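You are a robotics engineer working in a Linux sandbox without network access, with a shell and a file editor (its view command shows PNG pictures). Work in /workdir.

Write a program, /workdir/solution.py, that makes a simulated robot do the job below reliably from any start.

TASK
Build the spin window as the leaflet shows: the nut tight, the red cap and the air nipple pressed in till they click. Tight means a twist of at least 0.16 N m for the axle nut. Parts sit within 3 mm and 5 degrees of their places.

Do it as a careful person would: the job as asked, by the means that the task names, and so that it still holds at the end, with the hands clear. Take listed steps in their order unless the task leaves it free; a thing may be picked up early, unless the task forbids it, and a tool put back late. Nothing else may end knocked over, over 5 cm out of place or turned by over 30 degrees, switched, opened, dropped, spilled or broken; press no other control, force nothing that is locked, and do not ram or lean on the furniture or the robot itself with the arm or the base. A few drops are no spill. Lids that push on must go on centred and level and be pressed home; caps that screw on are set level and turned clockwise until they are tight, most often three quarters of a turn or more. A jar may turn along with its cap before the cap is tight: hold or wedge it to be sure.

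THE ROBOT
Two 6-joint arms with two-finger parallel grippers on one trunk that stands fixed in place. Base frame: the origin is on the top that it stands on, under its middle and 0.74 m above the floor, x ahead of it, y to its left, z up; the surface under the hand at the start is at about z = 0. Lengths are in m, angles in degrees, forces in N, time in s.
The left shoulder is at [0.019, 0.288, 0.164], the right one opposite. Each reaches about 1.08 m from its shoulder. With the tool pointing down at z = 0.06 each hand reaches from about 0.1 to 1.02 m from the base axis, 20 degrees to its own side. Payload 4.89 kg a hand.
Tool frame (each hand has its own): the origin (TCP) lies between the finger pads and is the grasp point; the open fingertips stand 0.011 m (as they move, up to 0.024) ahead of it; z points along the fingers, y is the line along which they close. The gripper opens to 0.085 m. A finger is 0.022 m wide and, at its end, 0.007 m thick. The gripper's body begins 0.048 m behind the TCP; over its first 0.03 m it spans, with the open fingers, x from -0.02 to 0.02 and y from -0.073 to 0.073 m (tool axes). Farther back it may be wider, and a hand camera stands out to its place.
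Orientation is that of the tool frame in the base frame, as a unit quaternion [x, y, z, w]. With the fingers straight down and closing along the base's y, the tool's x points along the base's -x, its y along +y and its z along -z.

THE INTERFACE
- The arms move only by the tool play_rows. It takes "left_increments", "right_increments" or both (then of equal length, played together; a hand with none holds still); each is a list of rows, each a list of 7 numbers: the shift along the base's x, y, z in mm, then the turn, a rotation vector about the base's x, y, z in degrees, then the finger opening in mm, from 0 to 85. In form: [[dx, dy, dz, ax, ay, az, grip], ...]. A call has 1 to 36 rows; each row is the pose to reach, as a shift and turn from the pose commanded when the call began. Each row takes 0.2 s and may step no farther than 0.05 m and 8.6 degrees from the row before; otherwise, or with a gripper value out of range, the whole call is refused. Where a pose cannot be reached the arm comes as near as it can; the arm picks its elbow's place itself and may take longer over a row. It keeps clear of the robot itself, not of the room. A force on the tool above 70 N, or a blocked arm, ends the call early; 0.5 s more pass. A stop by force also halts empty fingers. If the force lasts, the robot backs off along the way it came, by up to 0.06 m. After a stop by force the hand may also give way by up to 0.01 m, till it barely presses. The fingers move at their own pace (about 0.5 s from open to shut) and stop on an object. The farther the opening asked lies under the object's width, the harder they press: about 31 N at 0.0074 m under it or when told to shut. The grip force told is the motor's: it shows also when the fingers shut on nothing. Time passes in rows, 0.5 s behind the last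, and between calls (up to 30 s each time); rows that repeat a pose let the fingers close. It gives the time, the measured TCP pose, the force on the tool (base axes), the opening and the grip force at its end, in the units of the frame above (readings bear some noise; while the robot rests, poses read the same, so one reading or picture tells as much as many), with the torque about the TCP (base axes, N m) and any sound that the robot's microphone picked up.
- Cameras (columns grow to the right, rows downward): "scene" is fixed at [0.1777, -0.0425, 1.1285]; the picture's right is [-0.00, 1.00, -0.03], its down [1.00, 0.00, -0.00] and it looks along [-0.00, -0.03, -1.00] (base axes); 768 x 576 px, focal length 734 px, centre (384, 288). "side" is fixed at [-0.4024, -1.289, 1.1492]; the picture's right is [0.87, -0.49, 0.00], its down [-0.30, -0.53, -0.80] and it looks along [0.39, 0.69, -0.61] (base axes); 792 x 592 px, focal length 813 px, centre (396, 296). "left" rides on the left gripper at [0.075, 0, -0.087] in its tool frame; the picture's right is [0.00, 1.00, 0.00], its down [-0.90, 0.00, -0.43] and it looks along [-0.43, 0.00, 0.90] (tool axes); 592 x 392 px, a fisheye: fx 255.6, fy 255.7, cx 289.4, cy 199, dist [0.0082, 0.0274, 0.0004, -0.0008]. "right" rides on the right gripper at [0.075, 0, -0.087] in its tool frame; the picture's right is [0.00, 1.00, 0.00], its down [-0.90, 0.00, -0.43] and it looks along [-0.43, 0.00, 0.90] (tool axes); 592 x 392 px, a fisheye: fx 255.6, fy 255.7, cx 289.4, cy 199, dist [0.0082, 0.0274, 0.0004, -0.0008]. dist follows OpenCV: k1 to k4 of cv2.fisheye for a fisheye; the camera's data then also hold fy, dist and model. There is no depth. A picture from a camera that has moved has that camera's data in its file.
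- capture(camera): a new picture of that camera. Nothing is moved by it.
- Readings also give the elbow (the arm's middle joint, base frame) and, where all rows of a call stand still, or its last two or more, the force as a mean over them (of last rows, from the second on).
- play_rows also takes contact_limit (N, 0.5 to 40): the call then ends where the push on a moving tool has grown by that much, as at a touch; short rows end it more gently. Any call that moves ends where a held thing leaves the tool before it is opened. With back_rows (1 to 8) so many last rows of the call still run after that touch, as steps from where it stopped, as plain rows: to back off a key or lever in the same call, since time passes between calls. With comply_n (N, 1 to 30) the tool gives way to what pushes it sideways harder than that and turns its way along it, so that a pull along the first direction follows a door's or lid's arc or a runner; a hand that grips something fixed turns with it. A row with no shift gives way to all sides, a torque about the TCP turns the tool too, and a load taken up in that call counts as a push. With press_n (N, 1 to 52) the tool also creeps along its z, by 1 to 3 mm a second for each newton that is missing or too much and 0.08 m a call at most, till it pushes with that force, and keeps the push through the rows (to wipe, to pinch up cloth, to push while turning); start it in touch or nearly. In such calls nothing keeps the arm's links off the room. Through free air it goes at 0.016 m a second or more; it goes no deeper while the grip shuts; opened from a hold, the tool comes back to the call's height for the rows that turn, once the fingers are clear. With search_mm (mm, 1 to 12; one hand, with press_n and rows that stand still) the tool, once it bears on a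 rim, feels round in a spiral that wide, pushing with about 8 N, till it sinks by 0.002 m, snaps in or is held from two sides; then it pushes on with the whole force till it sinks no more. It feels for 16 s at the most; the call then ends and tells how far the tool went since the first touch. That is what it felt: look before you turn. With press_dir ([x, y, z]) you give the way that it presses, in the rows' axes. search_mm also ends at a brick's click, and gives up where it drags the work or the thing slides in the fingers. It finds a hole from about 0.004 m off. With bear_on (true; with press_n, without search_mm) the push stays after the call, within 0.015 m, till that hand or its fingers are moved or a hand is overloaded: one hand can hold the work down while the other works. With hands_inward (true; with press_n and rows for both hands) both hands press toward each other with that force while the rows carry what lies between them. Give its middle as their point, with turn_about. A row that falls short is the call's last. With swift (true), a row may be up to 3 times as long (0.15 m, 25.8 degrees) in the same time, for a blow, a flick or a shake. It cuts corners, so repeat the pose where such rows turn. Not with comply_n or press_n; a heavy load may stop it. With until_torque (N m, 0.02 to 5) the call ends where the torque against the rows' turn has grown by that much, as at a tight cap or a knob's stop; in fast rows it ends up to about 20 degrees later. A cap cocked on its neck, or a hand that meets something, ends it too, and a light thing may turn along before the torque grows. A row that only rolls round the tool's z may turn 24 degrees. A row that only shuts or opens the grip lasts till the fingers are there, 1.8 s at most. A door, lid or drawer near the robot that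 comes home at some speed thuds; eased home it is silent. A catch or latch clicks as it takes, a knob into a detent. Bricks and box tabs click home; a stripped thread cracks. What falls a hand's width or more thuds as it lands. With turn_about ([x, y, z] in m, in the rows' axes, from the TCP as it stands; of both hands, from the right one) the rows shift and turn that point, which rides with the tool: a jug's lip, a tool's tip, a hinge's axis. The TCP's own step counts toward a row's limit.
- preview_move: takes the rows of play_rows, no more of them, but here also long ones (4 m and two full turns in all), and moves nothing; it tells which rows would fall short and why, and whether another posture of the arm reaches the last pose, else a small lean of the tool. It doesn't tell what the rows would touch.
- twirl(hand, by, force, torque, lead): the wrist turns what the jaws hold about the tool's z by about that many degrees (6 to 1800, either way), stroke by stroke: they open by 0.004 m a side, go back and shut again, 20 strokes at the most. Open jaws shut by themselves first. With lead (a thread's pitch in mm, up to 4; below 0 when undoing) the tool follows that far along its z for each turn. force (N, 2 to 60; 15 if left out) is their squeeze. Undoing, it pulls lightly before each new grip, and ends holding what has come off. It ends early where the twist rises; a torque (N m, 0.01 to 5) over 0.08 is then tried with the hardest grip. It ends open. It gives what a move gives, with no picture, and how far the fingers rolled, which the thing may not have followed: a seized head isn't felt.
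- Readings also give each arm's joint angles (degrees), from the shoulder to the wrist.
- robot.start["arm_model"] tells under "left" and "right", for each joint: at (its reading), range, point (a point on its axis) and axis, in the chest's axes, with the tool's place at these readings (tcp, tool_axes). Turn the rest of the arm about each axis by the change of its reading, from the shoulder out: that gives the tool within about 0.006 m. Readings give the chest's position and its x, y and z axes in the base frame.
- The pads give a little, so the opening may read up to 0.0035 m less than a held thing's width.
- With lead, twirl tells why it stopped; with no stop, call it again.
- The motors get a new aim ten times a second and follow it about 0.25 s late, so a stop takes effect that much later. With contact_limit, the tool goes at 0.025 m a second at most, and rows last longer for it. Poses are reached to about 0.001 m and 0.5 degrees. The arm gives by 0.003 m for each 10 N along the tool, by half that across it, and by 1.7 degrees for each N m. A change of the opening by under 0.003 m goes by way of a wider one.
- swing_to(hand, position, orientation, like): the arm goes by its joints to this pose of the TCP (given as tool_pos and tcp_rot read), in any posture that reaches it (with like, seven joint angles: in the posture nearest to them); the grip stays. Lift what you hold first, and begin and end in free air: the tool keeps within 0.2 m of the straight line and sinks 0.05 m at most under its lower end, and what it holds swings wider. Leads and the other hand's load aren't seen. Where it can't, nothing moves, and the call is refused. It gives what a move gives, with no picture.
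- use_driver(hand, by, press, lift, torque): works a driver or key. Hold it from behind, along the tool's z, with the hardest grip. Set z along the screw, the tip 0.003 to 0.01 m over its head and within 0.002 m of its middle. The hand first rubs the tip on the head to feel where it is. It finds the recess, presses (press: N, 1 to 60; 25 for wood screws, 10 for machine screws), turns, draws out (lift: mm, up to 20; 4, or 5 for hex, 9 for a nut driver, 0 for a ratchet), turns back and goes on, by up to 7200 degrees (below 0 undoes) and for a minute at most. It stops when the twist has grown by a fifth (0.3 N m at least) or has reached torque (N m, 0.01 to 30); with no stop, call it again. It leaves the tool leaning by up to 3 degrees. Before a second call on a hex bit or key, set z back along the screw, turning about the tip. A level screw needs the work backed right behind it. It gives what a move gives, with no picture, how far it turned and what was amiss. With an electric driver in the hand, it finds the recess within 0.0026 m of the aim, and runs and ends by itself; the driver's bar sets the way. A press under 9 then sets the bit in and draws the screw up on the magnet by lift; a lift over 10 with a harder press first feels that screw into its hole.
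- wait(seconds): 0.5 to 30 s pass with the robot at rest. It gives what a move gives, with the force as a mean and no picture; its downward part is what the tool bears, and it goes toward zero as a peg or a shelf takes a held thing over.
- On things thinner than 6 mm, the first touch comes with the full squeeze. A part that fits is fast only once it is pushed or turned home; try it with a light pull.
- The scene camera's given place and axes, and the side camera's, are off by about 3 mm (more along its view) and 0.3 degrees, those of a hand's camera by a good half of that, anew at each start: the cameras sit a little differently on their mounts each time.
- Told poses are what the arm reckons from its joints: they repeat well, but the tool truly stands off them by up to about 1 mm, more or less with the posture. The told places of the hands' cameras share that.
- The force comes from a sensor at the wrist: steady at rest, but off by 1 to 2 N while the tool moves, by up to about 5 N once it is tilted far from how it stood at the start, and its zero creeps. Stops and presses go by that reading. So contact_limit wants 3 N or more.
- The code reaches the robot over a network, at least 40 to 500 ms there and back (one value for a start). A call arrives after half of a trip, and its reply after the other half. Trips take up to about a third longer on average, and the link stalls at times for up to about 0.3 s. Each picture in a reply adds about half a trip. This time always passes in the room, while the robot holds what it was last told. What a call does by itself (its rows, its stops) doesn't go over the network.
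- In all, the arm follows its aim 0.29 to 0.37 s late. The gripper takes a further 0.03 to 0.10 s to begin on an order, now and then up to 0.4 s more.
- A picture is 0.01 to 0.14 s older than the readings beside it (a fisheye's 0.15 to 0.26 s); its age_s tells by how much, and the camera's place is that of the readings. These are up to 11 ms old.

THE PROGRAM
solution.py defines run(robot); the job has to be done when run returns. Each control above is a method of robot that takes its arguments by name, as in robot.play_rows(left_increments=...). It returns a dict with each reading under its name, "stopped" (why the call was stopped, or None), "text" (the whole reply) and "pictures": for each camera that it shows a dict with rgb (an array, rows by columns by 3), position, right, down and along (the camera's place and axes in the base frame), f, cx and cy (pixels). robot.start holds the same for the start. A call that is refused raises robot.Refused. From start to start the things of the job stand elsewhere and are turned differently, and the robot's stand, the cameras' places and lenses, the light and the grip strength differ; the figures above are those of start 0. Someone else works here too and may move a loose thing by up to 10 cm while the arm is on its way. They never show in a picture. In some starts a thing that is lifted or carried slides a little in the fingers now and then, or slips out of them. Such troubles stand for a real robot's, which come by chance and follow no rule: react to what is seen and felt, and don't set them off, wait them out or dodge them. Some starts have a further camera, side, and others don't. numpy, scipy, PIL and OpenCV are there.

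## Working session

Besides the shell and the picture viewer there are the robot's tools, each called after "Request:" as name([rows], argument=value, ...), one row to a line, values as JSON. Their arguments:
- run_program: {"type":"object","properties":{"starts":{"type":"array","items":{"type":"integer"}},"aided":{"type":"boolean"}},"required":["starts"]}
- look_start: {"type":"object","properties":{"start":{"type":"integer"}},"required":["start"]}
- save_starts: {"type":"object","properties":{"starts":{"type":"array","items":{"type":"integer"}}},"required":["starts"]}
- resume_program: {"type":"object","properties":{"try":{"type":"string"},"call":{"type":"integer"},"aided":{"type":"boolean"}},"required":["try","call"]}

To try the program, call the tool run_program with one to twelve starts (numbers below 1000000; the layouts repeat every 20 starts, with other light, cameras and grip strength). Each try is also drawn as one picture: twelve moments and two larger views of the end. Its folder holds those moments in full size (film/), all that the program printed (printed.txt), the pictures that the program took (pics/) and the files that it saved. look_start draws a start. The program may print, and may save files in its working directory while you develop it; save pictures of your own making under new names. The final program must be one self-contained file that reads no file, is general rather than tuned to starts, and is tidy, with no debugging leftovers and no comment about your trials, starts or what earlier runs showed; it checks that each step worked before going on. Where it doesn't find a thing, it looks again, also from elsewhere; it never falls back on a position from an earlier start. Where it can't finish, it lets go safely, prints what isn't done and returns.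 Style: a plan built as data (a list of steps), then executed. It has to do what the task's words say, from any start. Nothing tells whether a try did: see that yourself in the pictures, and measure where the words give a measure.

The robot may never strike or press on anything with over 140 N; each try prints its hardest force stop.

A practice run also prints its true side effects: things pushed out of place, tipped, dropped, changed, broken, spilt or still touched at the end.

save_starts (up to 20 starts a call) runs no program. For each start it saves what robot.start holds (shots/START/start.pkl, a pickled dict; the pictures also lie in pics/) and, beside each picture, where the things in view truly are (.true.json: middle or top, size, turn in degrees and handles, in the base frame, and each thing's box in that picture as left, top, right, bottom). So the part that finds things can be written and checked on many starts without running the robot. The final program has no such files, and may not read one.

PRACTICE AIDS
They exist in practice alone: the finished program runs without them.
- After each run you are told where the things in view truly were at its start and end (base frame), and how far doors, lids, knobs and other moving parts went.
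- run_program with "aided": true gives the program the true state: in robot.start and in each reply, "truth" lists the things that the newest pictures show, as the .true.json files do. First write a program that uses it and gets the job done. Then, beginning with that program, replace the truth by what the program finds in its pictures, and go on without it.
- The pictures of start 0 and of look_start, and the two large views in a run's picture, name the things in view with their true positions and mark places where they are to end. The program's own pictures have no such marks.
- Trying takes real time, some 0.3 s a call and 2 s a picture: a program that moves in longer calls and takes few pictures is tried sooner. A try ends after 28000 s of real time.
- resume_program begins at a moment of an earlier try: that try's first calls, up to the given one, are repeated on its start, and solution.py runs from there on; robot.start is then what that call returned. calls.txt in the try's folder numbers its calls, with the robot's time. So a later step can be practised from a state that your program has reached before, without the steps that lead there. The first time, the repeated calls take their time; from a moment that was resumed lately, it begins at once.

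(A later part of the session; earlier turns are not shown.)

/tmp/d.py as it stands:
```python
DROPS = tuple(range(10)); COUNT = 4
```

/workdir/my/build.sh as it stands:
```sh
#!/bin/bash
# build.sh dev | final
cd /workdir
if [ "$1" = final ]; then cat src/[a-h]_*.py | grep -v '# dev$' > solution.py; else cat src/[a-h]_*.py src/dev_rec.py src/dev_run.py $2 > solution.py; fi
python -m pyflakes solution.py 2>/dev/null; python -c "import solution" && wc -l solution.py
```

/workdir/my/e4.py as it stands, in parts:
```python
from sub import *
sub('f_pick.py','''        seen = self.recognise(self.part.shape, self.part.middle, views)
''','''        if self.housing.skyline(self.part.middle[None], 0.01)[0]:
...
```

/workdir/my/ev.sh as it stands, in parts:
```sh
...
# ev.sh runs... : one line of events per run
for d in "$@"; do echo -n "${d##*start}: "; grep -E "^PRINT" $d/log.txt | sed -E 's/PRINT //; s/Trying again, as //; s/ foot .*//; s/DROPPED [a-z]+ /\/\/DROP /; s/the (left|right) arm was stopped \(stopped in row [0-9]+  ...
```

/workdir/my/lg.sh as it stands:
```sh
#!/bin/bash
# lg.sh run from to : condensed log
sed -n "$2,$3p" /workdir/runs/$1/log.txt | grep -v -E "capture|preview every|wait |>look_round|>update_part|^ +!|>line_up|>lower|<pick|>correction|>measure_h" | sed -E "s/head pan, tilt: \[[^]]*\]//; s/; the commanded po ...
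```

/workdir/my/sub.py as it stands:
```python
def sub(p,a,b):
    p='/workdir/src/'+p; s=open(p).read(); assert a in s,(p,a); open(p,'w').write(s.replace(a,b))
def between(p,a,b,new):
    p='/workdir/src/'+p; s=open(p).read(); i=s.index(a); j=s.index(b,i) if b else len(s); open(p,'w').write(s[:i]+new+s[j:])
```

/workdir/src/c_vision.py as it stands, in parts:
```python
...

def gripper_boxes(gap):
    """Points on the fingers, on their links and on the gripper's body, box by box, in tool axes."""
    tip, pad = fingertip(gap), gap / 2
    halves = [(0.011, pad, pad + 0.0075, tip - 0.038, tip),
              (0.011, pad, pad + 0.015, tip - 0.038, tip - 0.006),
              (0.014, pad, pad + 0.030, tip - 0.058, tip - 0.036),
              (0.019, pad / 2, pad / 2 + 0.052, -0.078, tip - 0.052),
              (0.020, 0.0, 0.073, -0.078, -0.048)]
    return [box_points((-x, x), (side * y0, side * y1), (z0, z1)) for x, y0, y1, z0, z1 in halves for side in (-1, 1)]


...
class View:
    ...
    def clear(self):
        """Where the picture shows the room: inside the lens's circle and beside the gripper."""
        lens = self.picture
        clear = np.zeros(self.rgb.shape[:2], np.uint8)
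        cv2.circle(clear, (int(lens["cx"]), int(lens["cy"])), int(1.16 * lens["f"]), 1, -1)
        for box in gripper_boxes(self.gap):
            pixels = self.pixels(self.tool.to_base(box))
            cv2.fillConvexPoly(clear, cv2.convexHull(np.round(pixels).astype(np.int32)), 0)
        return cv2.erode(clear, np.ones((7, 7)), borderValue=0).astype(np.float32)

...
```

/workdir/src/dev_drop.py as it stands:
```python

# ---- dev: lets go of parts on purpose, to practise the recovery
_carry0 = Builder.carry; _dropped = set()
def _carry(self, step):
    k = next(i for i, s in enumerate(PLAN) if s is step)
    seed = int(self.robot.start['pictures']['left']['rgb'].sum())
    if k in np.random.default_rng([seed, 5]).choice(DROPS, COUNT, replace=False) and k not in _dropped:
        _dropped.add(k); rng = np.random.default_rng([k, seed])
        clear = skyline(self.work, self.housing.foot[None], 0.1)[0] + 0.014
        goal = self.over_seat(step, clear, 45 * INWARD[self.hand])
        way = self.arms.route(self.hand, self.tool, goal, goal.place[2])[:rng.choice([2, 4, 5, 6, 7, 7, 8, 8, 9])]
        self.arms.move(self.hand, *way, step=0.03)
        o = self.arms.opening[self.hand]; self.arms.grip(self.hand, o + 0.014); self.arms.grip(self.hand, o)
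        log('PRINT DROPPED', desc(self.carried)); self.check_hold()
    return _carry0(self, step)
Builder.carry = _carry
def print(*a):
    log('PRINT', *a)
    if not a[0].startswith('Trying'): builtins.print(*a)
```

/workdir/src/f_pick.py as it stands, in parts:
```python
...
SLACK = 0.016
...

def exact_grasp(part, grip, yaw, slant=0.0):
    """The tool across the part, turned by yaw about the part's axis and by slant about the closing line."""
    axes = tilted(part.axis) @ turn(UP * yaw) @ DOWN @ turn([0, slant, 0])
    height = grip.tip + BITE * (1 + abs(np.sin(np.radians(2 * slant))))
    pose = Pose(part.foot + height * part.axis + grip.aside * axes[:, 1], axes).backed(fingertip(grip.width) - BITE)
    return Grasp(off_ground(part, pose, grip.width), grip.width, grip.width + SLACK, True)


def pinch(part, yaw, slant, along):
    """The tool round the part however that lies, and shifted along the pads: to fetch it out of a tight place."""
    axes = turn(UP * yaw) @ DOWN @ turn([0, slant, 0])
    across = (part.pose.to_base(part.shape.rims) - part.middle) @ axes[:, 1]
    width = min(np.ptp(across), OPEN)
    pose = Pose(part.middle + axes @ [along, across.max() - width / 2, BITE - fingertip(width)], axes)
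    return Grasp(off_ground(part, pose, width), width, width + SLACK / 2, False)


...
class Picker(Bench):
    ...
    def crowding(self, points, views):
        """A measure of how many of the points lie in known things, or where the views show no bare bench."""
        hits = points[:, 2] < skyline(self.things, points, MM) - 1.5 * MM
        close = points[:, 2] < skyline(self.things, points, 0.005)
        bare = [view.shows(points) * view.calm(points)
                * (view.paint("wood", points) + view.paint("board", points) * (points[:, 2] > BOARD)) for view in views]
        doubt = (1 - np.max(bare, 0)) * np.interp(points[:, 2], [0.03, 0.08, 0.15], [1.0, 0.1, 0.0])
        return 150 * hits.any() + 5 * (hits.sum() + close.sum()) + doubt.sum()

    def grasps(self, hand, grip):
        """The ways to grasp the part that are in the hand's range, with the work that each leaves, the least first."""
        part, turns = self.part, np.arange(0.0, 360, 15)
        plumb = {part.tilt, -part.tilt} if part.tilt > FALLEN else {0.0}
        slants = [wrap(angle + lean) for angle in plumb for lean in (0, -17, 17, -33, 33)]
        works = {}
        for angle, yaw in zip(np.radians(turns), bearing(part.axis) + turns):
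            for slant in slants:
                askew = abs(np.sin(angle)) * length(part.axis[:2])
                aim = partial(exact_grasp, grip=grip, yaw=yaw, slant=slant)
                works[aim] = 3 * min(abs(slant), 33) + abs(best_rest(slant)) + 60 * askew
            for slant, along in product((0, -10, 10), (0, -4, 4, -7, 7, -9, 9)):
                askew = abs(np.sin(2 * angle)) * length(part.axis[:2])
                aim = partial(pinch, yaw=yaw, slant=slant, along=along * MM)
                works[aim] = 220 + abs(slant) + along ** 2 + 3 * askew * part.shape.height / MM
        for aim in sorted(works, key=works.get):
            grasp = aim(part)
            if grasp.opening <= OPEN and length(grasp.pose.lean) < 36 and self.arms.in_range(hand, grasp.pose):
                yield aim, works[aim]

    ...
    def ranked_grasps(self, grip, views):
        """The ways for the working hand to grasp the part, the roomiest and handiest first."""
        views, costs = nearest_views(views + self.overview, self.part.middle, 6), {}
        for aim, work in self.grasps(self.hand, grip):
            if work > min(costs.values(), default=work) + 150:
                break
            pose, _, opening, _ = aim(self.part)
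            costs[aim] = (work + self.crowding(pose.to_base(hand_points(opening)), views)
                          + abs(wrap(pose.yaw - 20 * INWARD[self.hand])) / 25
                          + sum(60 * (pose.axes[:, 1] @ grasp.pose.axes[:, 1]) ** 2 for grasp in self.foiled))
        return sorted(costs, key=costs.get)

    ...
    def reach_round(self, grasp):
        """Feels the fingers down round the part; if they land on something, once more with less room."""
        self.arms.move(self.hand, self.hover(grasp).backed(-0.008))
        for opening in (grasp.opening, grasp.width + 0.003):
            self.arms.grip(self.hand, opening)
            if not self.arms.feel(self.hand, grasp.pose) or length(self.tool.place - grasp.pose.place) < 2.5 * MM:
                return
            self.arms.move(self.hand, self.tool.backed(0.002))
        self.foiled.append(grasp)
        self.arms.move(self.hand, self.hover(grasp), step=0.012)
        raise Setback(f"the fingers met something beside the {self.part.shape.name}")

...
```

```bash
cd /workdir; for s in 83 86 87 95 91 84; do f=runs/015_start$s/log.txt; n=$(grep -n "DROPPED bearing spacer" $f | cut -d: -f1); m=$(tail -n +$n $f | grep -n ">take" | head -1 | cut -d: -f1); echo "== $s"; my/lg.sh 015_start$s $((n+m-2)) $((n+m+7)) 200 | sed -E "s/t=[0-9.]+ play //; s/\{'contact_limit': 4.0\}/CL/; s/stopped in row/STOP/" | cut -c1-135 | grep -v ">"\\w; done
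```

```text
== 83
 <update_part bearing spacer foot [341.17 -45.63 12.02] tilt 0.0 m 0.74
 #218 l 1x[0.6, 1.5, -7.9, 0.2, -0.3, 0.2, 34.0] -> [340.4, -46.8, 58.0] F [-4.2, -7.1, 5.3] g 34.5 0.0
 #219 l 6x[0.8, 1.2, -19.5, 0.1, 0.2, 0.2, 34.0] CL -> [340.2, -46.9, 56.8] F [-3.4, -3.3, -1.2] g 34.5 0.0 STOP 3 (left hand): touch
 #220 l 1x[-0.0, 0.0, 2.0, 0.0, 0.0, -0.0, 34.0] -> [340.2, -45.7, 58.3] F [-3.5, -5.8, -2.3] g 34.0 0.0
 #221 l 2x[0.0, 0.0, 0.0, 0.0, 0.0, 0.0, 22.0] -> [341.1, -44.3, 59.4] F [-0.5, -0.7, -0.4] g 22.0 0.1
 #222 l 7x[0.1, -1.3, -20.9, 0.0, 0.0, -0.4, 22.0] CL -> [341.1, -45.3, 38.9] F [-0.8, 0.1, 0.6] g 22.0 0.1
 #223 l 2x[0.0, 0.0, 0.0, 0.0, 0.0, 0.0, 10.0] -> [341.1, -45.3, 38.9] F [-0.4, 0.0, 0.5] g 18.0 14.3
 #224 l 4x[0.0, -0.0, 25.0, 0.0, 0.0, 0.0, 10.0] -> [341.4, -45.0, 63.7] F [-0.6, -0.2, -0.3] g 18.0 14.1
== 86
 <update_part bearing spacer foot [341.7 117.87 12.02] tilt 0.0 m 0.75
 #261 l 1x[0.4, -0.3, -8.7, 0.1, 0.2, -0.2, 34.0] -> [341.2, 118.0, 55.8] F [0.0, 0.4, 0.7] g 34.4 0.2
 #262 l 6x[0.5, -0.1, -17.3, -0.0, -0.3, 0.3, 34.0] CL -> [342.3, 117.8, 38.6] F [0.1, -0.1, 0.5] g 34.4 0.1
 #263 l 2x[0.0, 0.0, 0.0, 0.0, 0.0, 0.0, 10.0] -> [342.3, 117.8, 38.5] F [0.0, -0.3, 0.5] g 17.7 26.0
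 #264 l 4x[0.0, -0.0, 25.0, 0.0, 0.0, -0.0, 10.0] -> [342.1, 117.7, 63.5] F [0.3, -0.1, 0.2] g 17.7 26.0
== 87
 <update_part bearing spacer foot [307.92 61.75 12. ] tilt 0.0 m 0.77
 #222 r 1x[-0.8, 0.8, -8.0, -0.0, -0.2, -0.4, 34.0] -> [307.9, 60.6, 57.9] F [2.5, -7.5, 5.0] g 33.6 0.1
 #223 r 6x[0.0, 1.2, -19.4, 0.0, 0.3, -0.3, 34.0] CL -> [308.1, 60.4, 54.4] F [1.2, -3.0, -1.2] g 33.6 0.0 STOP 3 (right hand): touch
 #224 r 1x[-0.0, 0.0, 2.0, 0.0, 0.0, 0.0, 34.0] -> [307.8, 60.6, 56.5] F [1.7, -4.6, -2.7] g 33.6 0.0
 #225 r 2x[0.0, 0.0, 0.0, 0.0, 0.0, 0.0, 22.0] -> [307.0, 62.4, 58.2] F [-0.1, -0.4, -0.4] g 22.5 0.1
 #226 r 6x[0.9, -0.6, -19.7, -0.2, -0.1, 0.3, 22.0] CL -> [308.4, 61.8, 39.0] F [-0.3, -0.2, 0.6] g 22.5 0.1
 #227 r 2x[0.0, 0.0, 0.0, 0.0, 0.0, 0.0, 10.0] -> [308.3, 61.8, 39.0] F [-0.6, -0.2, 1.1] g 18.0 15.2
 #228 r 4x[0.0, -0.0, 25.0, 0.0, 0.0, 0.0, 10.0] -> [308.0, 61.6, 63.7] F [-0.1, 0.1, -0.6] g 18.0 14.8
== 95
 <update_part bearing spacer foot [279.98 53.47 11.98] tilt 0.0 m 0.74
 #289 l 1x[0.5, 1.4, -8.5, 0.0, 0.2, -0.3, 34.0] -> [277.2, 42.0, 58.2] F [-0.1, 0.9, 0.6] g 34.3 0.0
 #290 l 6x[1.5, 5.9, -17.8, 0.0, -0.3, 0.3, 34.0] CL -> [278.7, 46.0, 45.9] F [0.5, 0.3, 0.7] g 34.3 0.0 STOP 6 (left hand): touch
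 #291 l 1x[-0.1, -0.6, 1.9, -0.0, 0.0, -0.0, 34.0] -> [278.6, 45.9, 47.9] F [0.3, 0.5, 0.6] g 34.3 0.1
 #292 l 2x[0.0, 0.0, 0.0, 0.0, 0.0, 0.0, 22.0] -> [278.6, 45.9, 47.9] F [0.2, 0.6, 0.5] g 22.4 0.1
 #293 l 3x[0.1, 2.0, -7.5, 0.1, 0.1, -0.3, 22.0] CL -> [278.2, 47.7, 40.4] F [0.3, 0.5, 0.4] g 22.4 0.1
 #294 l 2x[0.0, 0.0, 0.0, 0.0, 0.0, 0.0, 10.0] -> [278.2, 47.7, 40.4] F [-0.1, 0.9, 0.8] g 17.7 19.0
 #295 l 4x[0.0, 0.0, 25.0, -0.0, 0.0, 0.0, 10.0] -> [277.7, 48.1, 65.0] F [0.5, 0.8, 0.7] g 17.7 18.5
== 91
 <update_part bearing spacer foot [316.24 27.91 20.55] tilt 89.1 m 0.58
 #242 l 1x[0.1, -0.6, -7.8, 1.2, 0.0, -0.1, 34.0] -> [316.7, 34.4, 62.3] F [0.6, 0.1, -0.3] g 33.7 0.0
 #243 l 7x[0.3, 0.1, -22.2, 0.1, 0.0, -0.1, 34.0] CL -> [317.1, 34.3, 39.4] F [-0.9, -0.1, 0.8] g 33.7 0.1
 #244 l 2x[0.0, 0.0, 0.0, 0.0, 0.0, 0.0, 10.0] -> [317.6, 34.0, 39.3] F [-0.3, 0.3, 0.8] g 17.8 22.2
 #245 l 4x[-0.0, 0.0, 25.0, -0.0, 0.0, -0.0, 10.0] -> [317.1, 34.3, 64.8] F [-0.1, 0.4, -0.3] g 17.8 22.2
PRINT Trying again, as the bearing spacer has to be stood up and taken anew.
== 84
 <update_part bearing spacer foot [351.34 -25.68 12. ] tilt 0.0 m 0.68
 #217 l 1x[-0.2, -0.3, -9.0, 0.0, 0.0, 0.0, 34.0] -> [351.6, -25.5, 55.8] F [0.3, 0.2, 0.7] g 33.7 0.2
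 #218 l 6x[-0.3, -0.2, -17.3, 0.0, 0.0, 0.0, 34.0] CL -> [351.8, -25.9, 50.8] F [0.0, 0.9, 1.2] g 33.7 0.0 STOP 4 (left hand): touch
 #219 l 1x[0.0, 0.0, 2.0, 0.0, -0.0, -0.0, 34.0] -> [351.6, -25.9, 52.7] F [0.2, 0.3, 0.2] g 33.7 0.0
 #220 l 2x[0.0, 0.0, 0.0, 0.0, 0.0, 0.0, 22.0] -> [352.7, -22.9, 52.9] F [2.9, 8.6, 1.4] g 23.2 5.0
 #221 l 5x[-1.4, -2.8, -14.4, -0.7, 0.2, 0.0, 22.0] CL -> [352.6, -22.6, 52.5] F [3.2, 7.1, -1.1] g 22.9 3.1 STOP 2 (left hand): touch
 #222 l 1x[-0.0, -0.0, 2.0, -0.0, 0.0, -0.0, 22.0] -> [352.5, -22.9, 53.5] F [3.7, 7.0, -3.0] g 22.9 3.7
 #223 l 1x[-1.2, -2.8, 10.8, -0.7, 0.1, 0.0, 22.0] -> [351.0, -26.2, 64.4] F [1.6, 8.0, -3.4] g 22.9 3.7
```

```bash
cd /workdir/my; cat > e5.py <<'E'
from sub import *
sub('c_vision.py','def gripper_boxes(gap):','def gripper_boxes(gap, thickness=0.011):')
sub('c_vision.py','pad + 0.015, tip - 0.038','pad + thickness, tip - 0.038')
sub('c_vision.py','for box in gripper_boxes(self.gap):','for box in gripper_boxes(self.gap, thickness=0.015):')
sub('f_pick.py','works[aim] = 220 + abs(slant)','works[aim] = 110 + part.tilt + abs(slant)')
sub('f_pick.py','150 * hits.any() + 5 * (hits.sum() + close.sum())','150 * hits.any() + 15 * hits.sum() + 5 * close.sum()')
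sub('f_pick.py','default=work) + 150','default=work) + 100')
E
python e5.py; python t23.py | sed 's/np.float64//; s/exact_grasp/exact/; s/[{}'"'"':]//g' | grep -E "spacer|cap|nipple|nut"
```

```text
60 nipple r 131 z 7 tilt 90 pinch slant -10, along 0.007 crowd 9 hits 0 3.3s
62 nipple r 127 z 21 tilt 1 exact slant 0.0 crowd 28 hits 0 1.2s
65 nipple r 105 z 19 tilt 91 pinch slant 0, along -0.007 crowd 53 hits 0 2.8s
68 ub cap r 2 z 81 tilt 179 exact slant (148.311) crowd 8 hits 0 1.4s
68 ub cap r 42 z 61 tilt 149 exact slant (149.452) crowd 455 hits 13 3.6s
68 nipple r 48 z 61 tilt 67 exact slant (50.007) crowd 511 hits 15 3.2s
70 le nut r 85 z 28 tilt 2 exact slant 0.0 crowd 9 hits 0 0.8s
70 nipple r 102 z 33 tilt 1 exact slant 0.0 crowd 79 hits 0 2.5s
72 le nut r 87 z 50 tilt 5 exact slant 0.0 crowd 22 hits 0 0.8s
72 nipple r 131 z 21 tilt 0 exact slant 0.0 crowd 26 hits 0 1.3s
81 spacer r 47 z 22 tilt 46 pinch slant -10, along 0.009 crowd 343 hits 1 3.0s
81 spacer r 44 z 22 tilt 39 pinch slant 0, along 0.009 crowd 156 hits 0 2.6s
81 spacer r 45 z 22 tilt 40 pinch slant 0, along 0.009 crowd 166 hits 0 2.6s
81 spacer r 36 z 21 tilt 35 exact slant 33.0 crowd 126 hits 0 2.7s
81 spacer r 36 z 22 tilt 33 exact slant 0.0 crowd 167 hits 0 2.5s
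83 spacer r 39 z 18 tilt 1 pinch slant 10, along -0.004 crowd 171 hits 0 3.5s
84 spacer r 46 z 18 tilt 1 exact slant 17.0 crowd 484 hits 6 3.4s
84 spacer r 38 z 18 tilt 2 pinch slant 0, along 0.004 crowd 165 hits 0 3.3s
86 spacer r 37 z 18 tilt 1 pinch slant 10, along 0.0 crowd 161 hits 0 3.4s
87 spacer r 39 z 18 tilt 1 pinch slant 0, along 0.004 crowd 159 hits 0 3.5s
89 spacer r 45 z 18 tilt 1 pinch slant 10, along -0.007 crowd 373 hits 2 3.3s
89 spacer r 35 z 18 tilt 1 exact slant 17.0 crowd 154 hits 0 3.5s
89 spacer r 33 z 18 tilt 1 exact slant 0.0 crowd 159 hits 0 3.4s
91 spacer r 33 z 21 tilt 90 exact slant (90.028) crowd 160 hits 0 3.4s
93 spacer r 44 z 18 tilt 2 pinch slant 0, along -0.009 crowd 179 hits 0 3.3s
94 spacer r 31 z 21 tilt 88 pinch slant 0, along 0.0 crowd 145 hits 0 3.2s
94 spacer r 51 z 21 tilt 91 pinch slant 0, along 0.0 crowd 180 hits 0 3.3s
95 spacer r 41 z 18 tilt 0 pinch slant 10, along -0.007 crowd 157 hits 0 3.2s
96 spacer r 36 z 21 tilt 90 pinch slant 0, along 0.004 crowd 145 hits 0 3.2s
97 spacer r 29 z 21 tilt 89 pinch slant 0, along 0.007 crowd 166 hits 0 3.0s
97 spacer r 29 z 21 tilt 93 pinch slant 0, along -0.004 crowd 156 hits 0 3.1s
```

```bash
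cd /workdir/my; python - <<'E'
from sub import *
sub('f_pick.py','width + SLACK / 2, False','width + 0.006, False')
sub('f_pick.py','grasp.width + 0.003)','grasp.width + 0.0025)')
E
python smoke.py 013_start62 1 | tail -1; cd ..; echo "DROPS = (0, 2, 4, 6, 7, 9); COUNT = 4" > /tmp/d.py; my/build.sh dev "src/dev_drop.py /tmp/d.py"
```

```text
ok rows 2308 cpu 37
1678 solution.py
```

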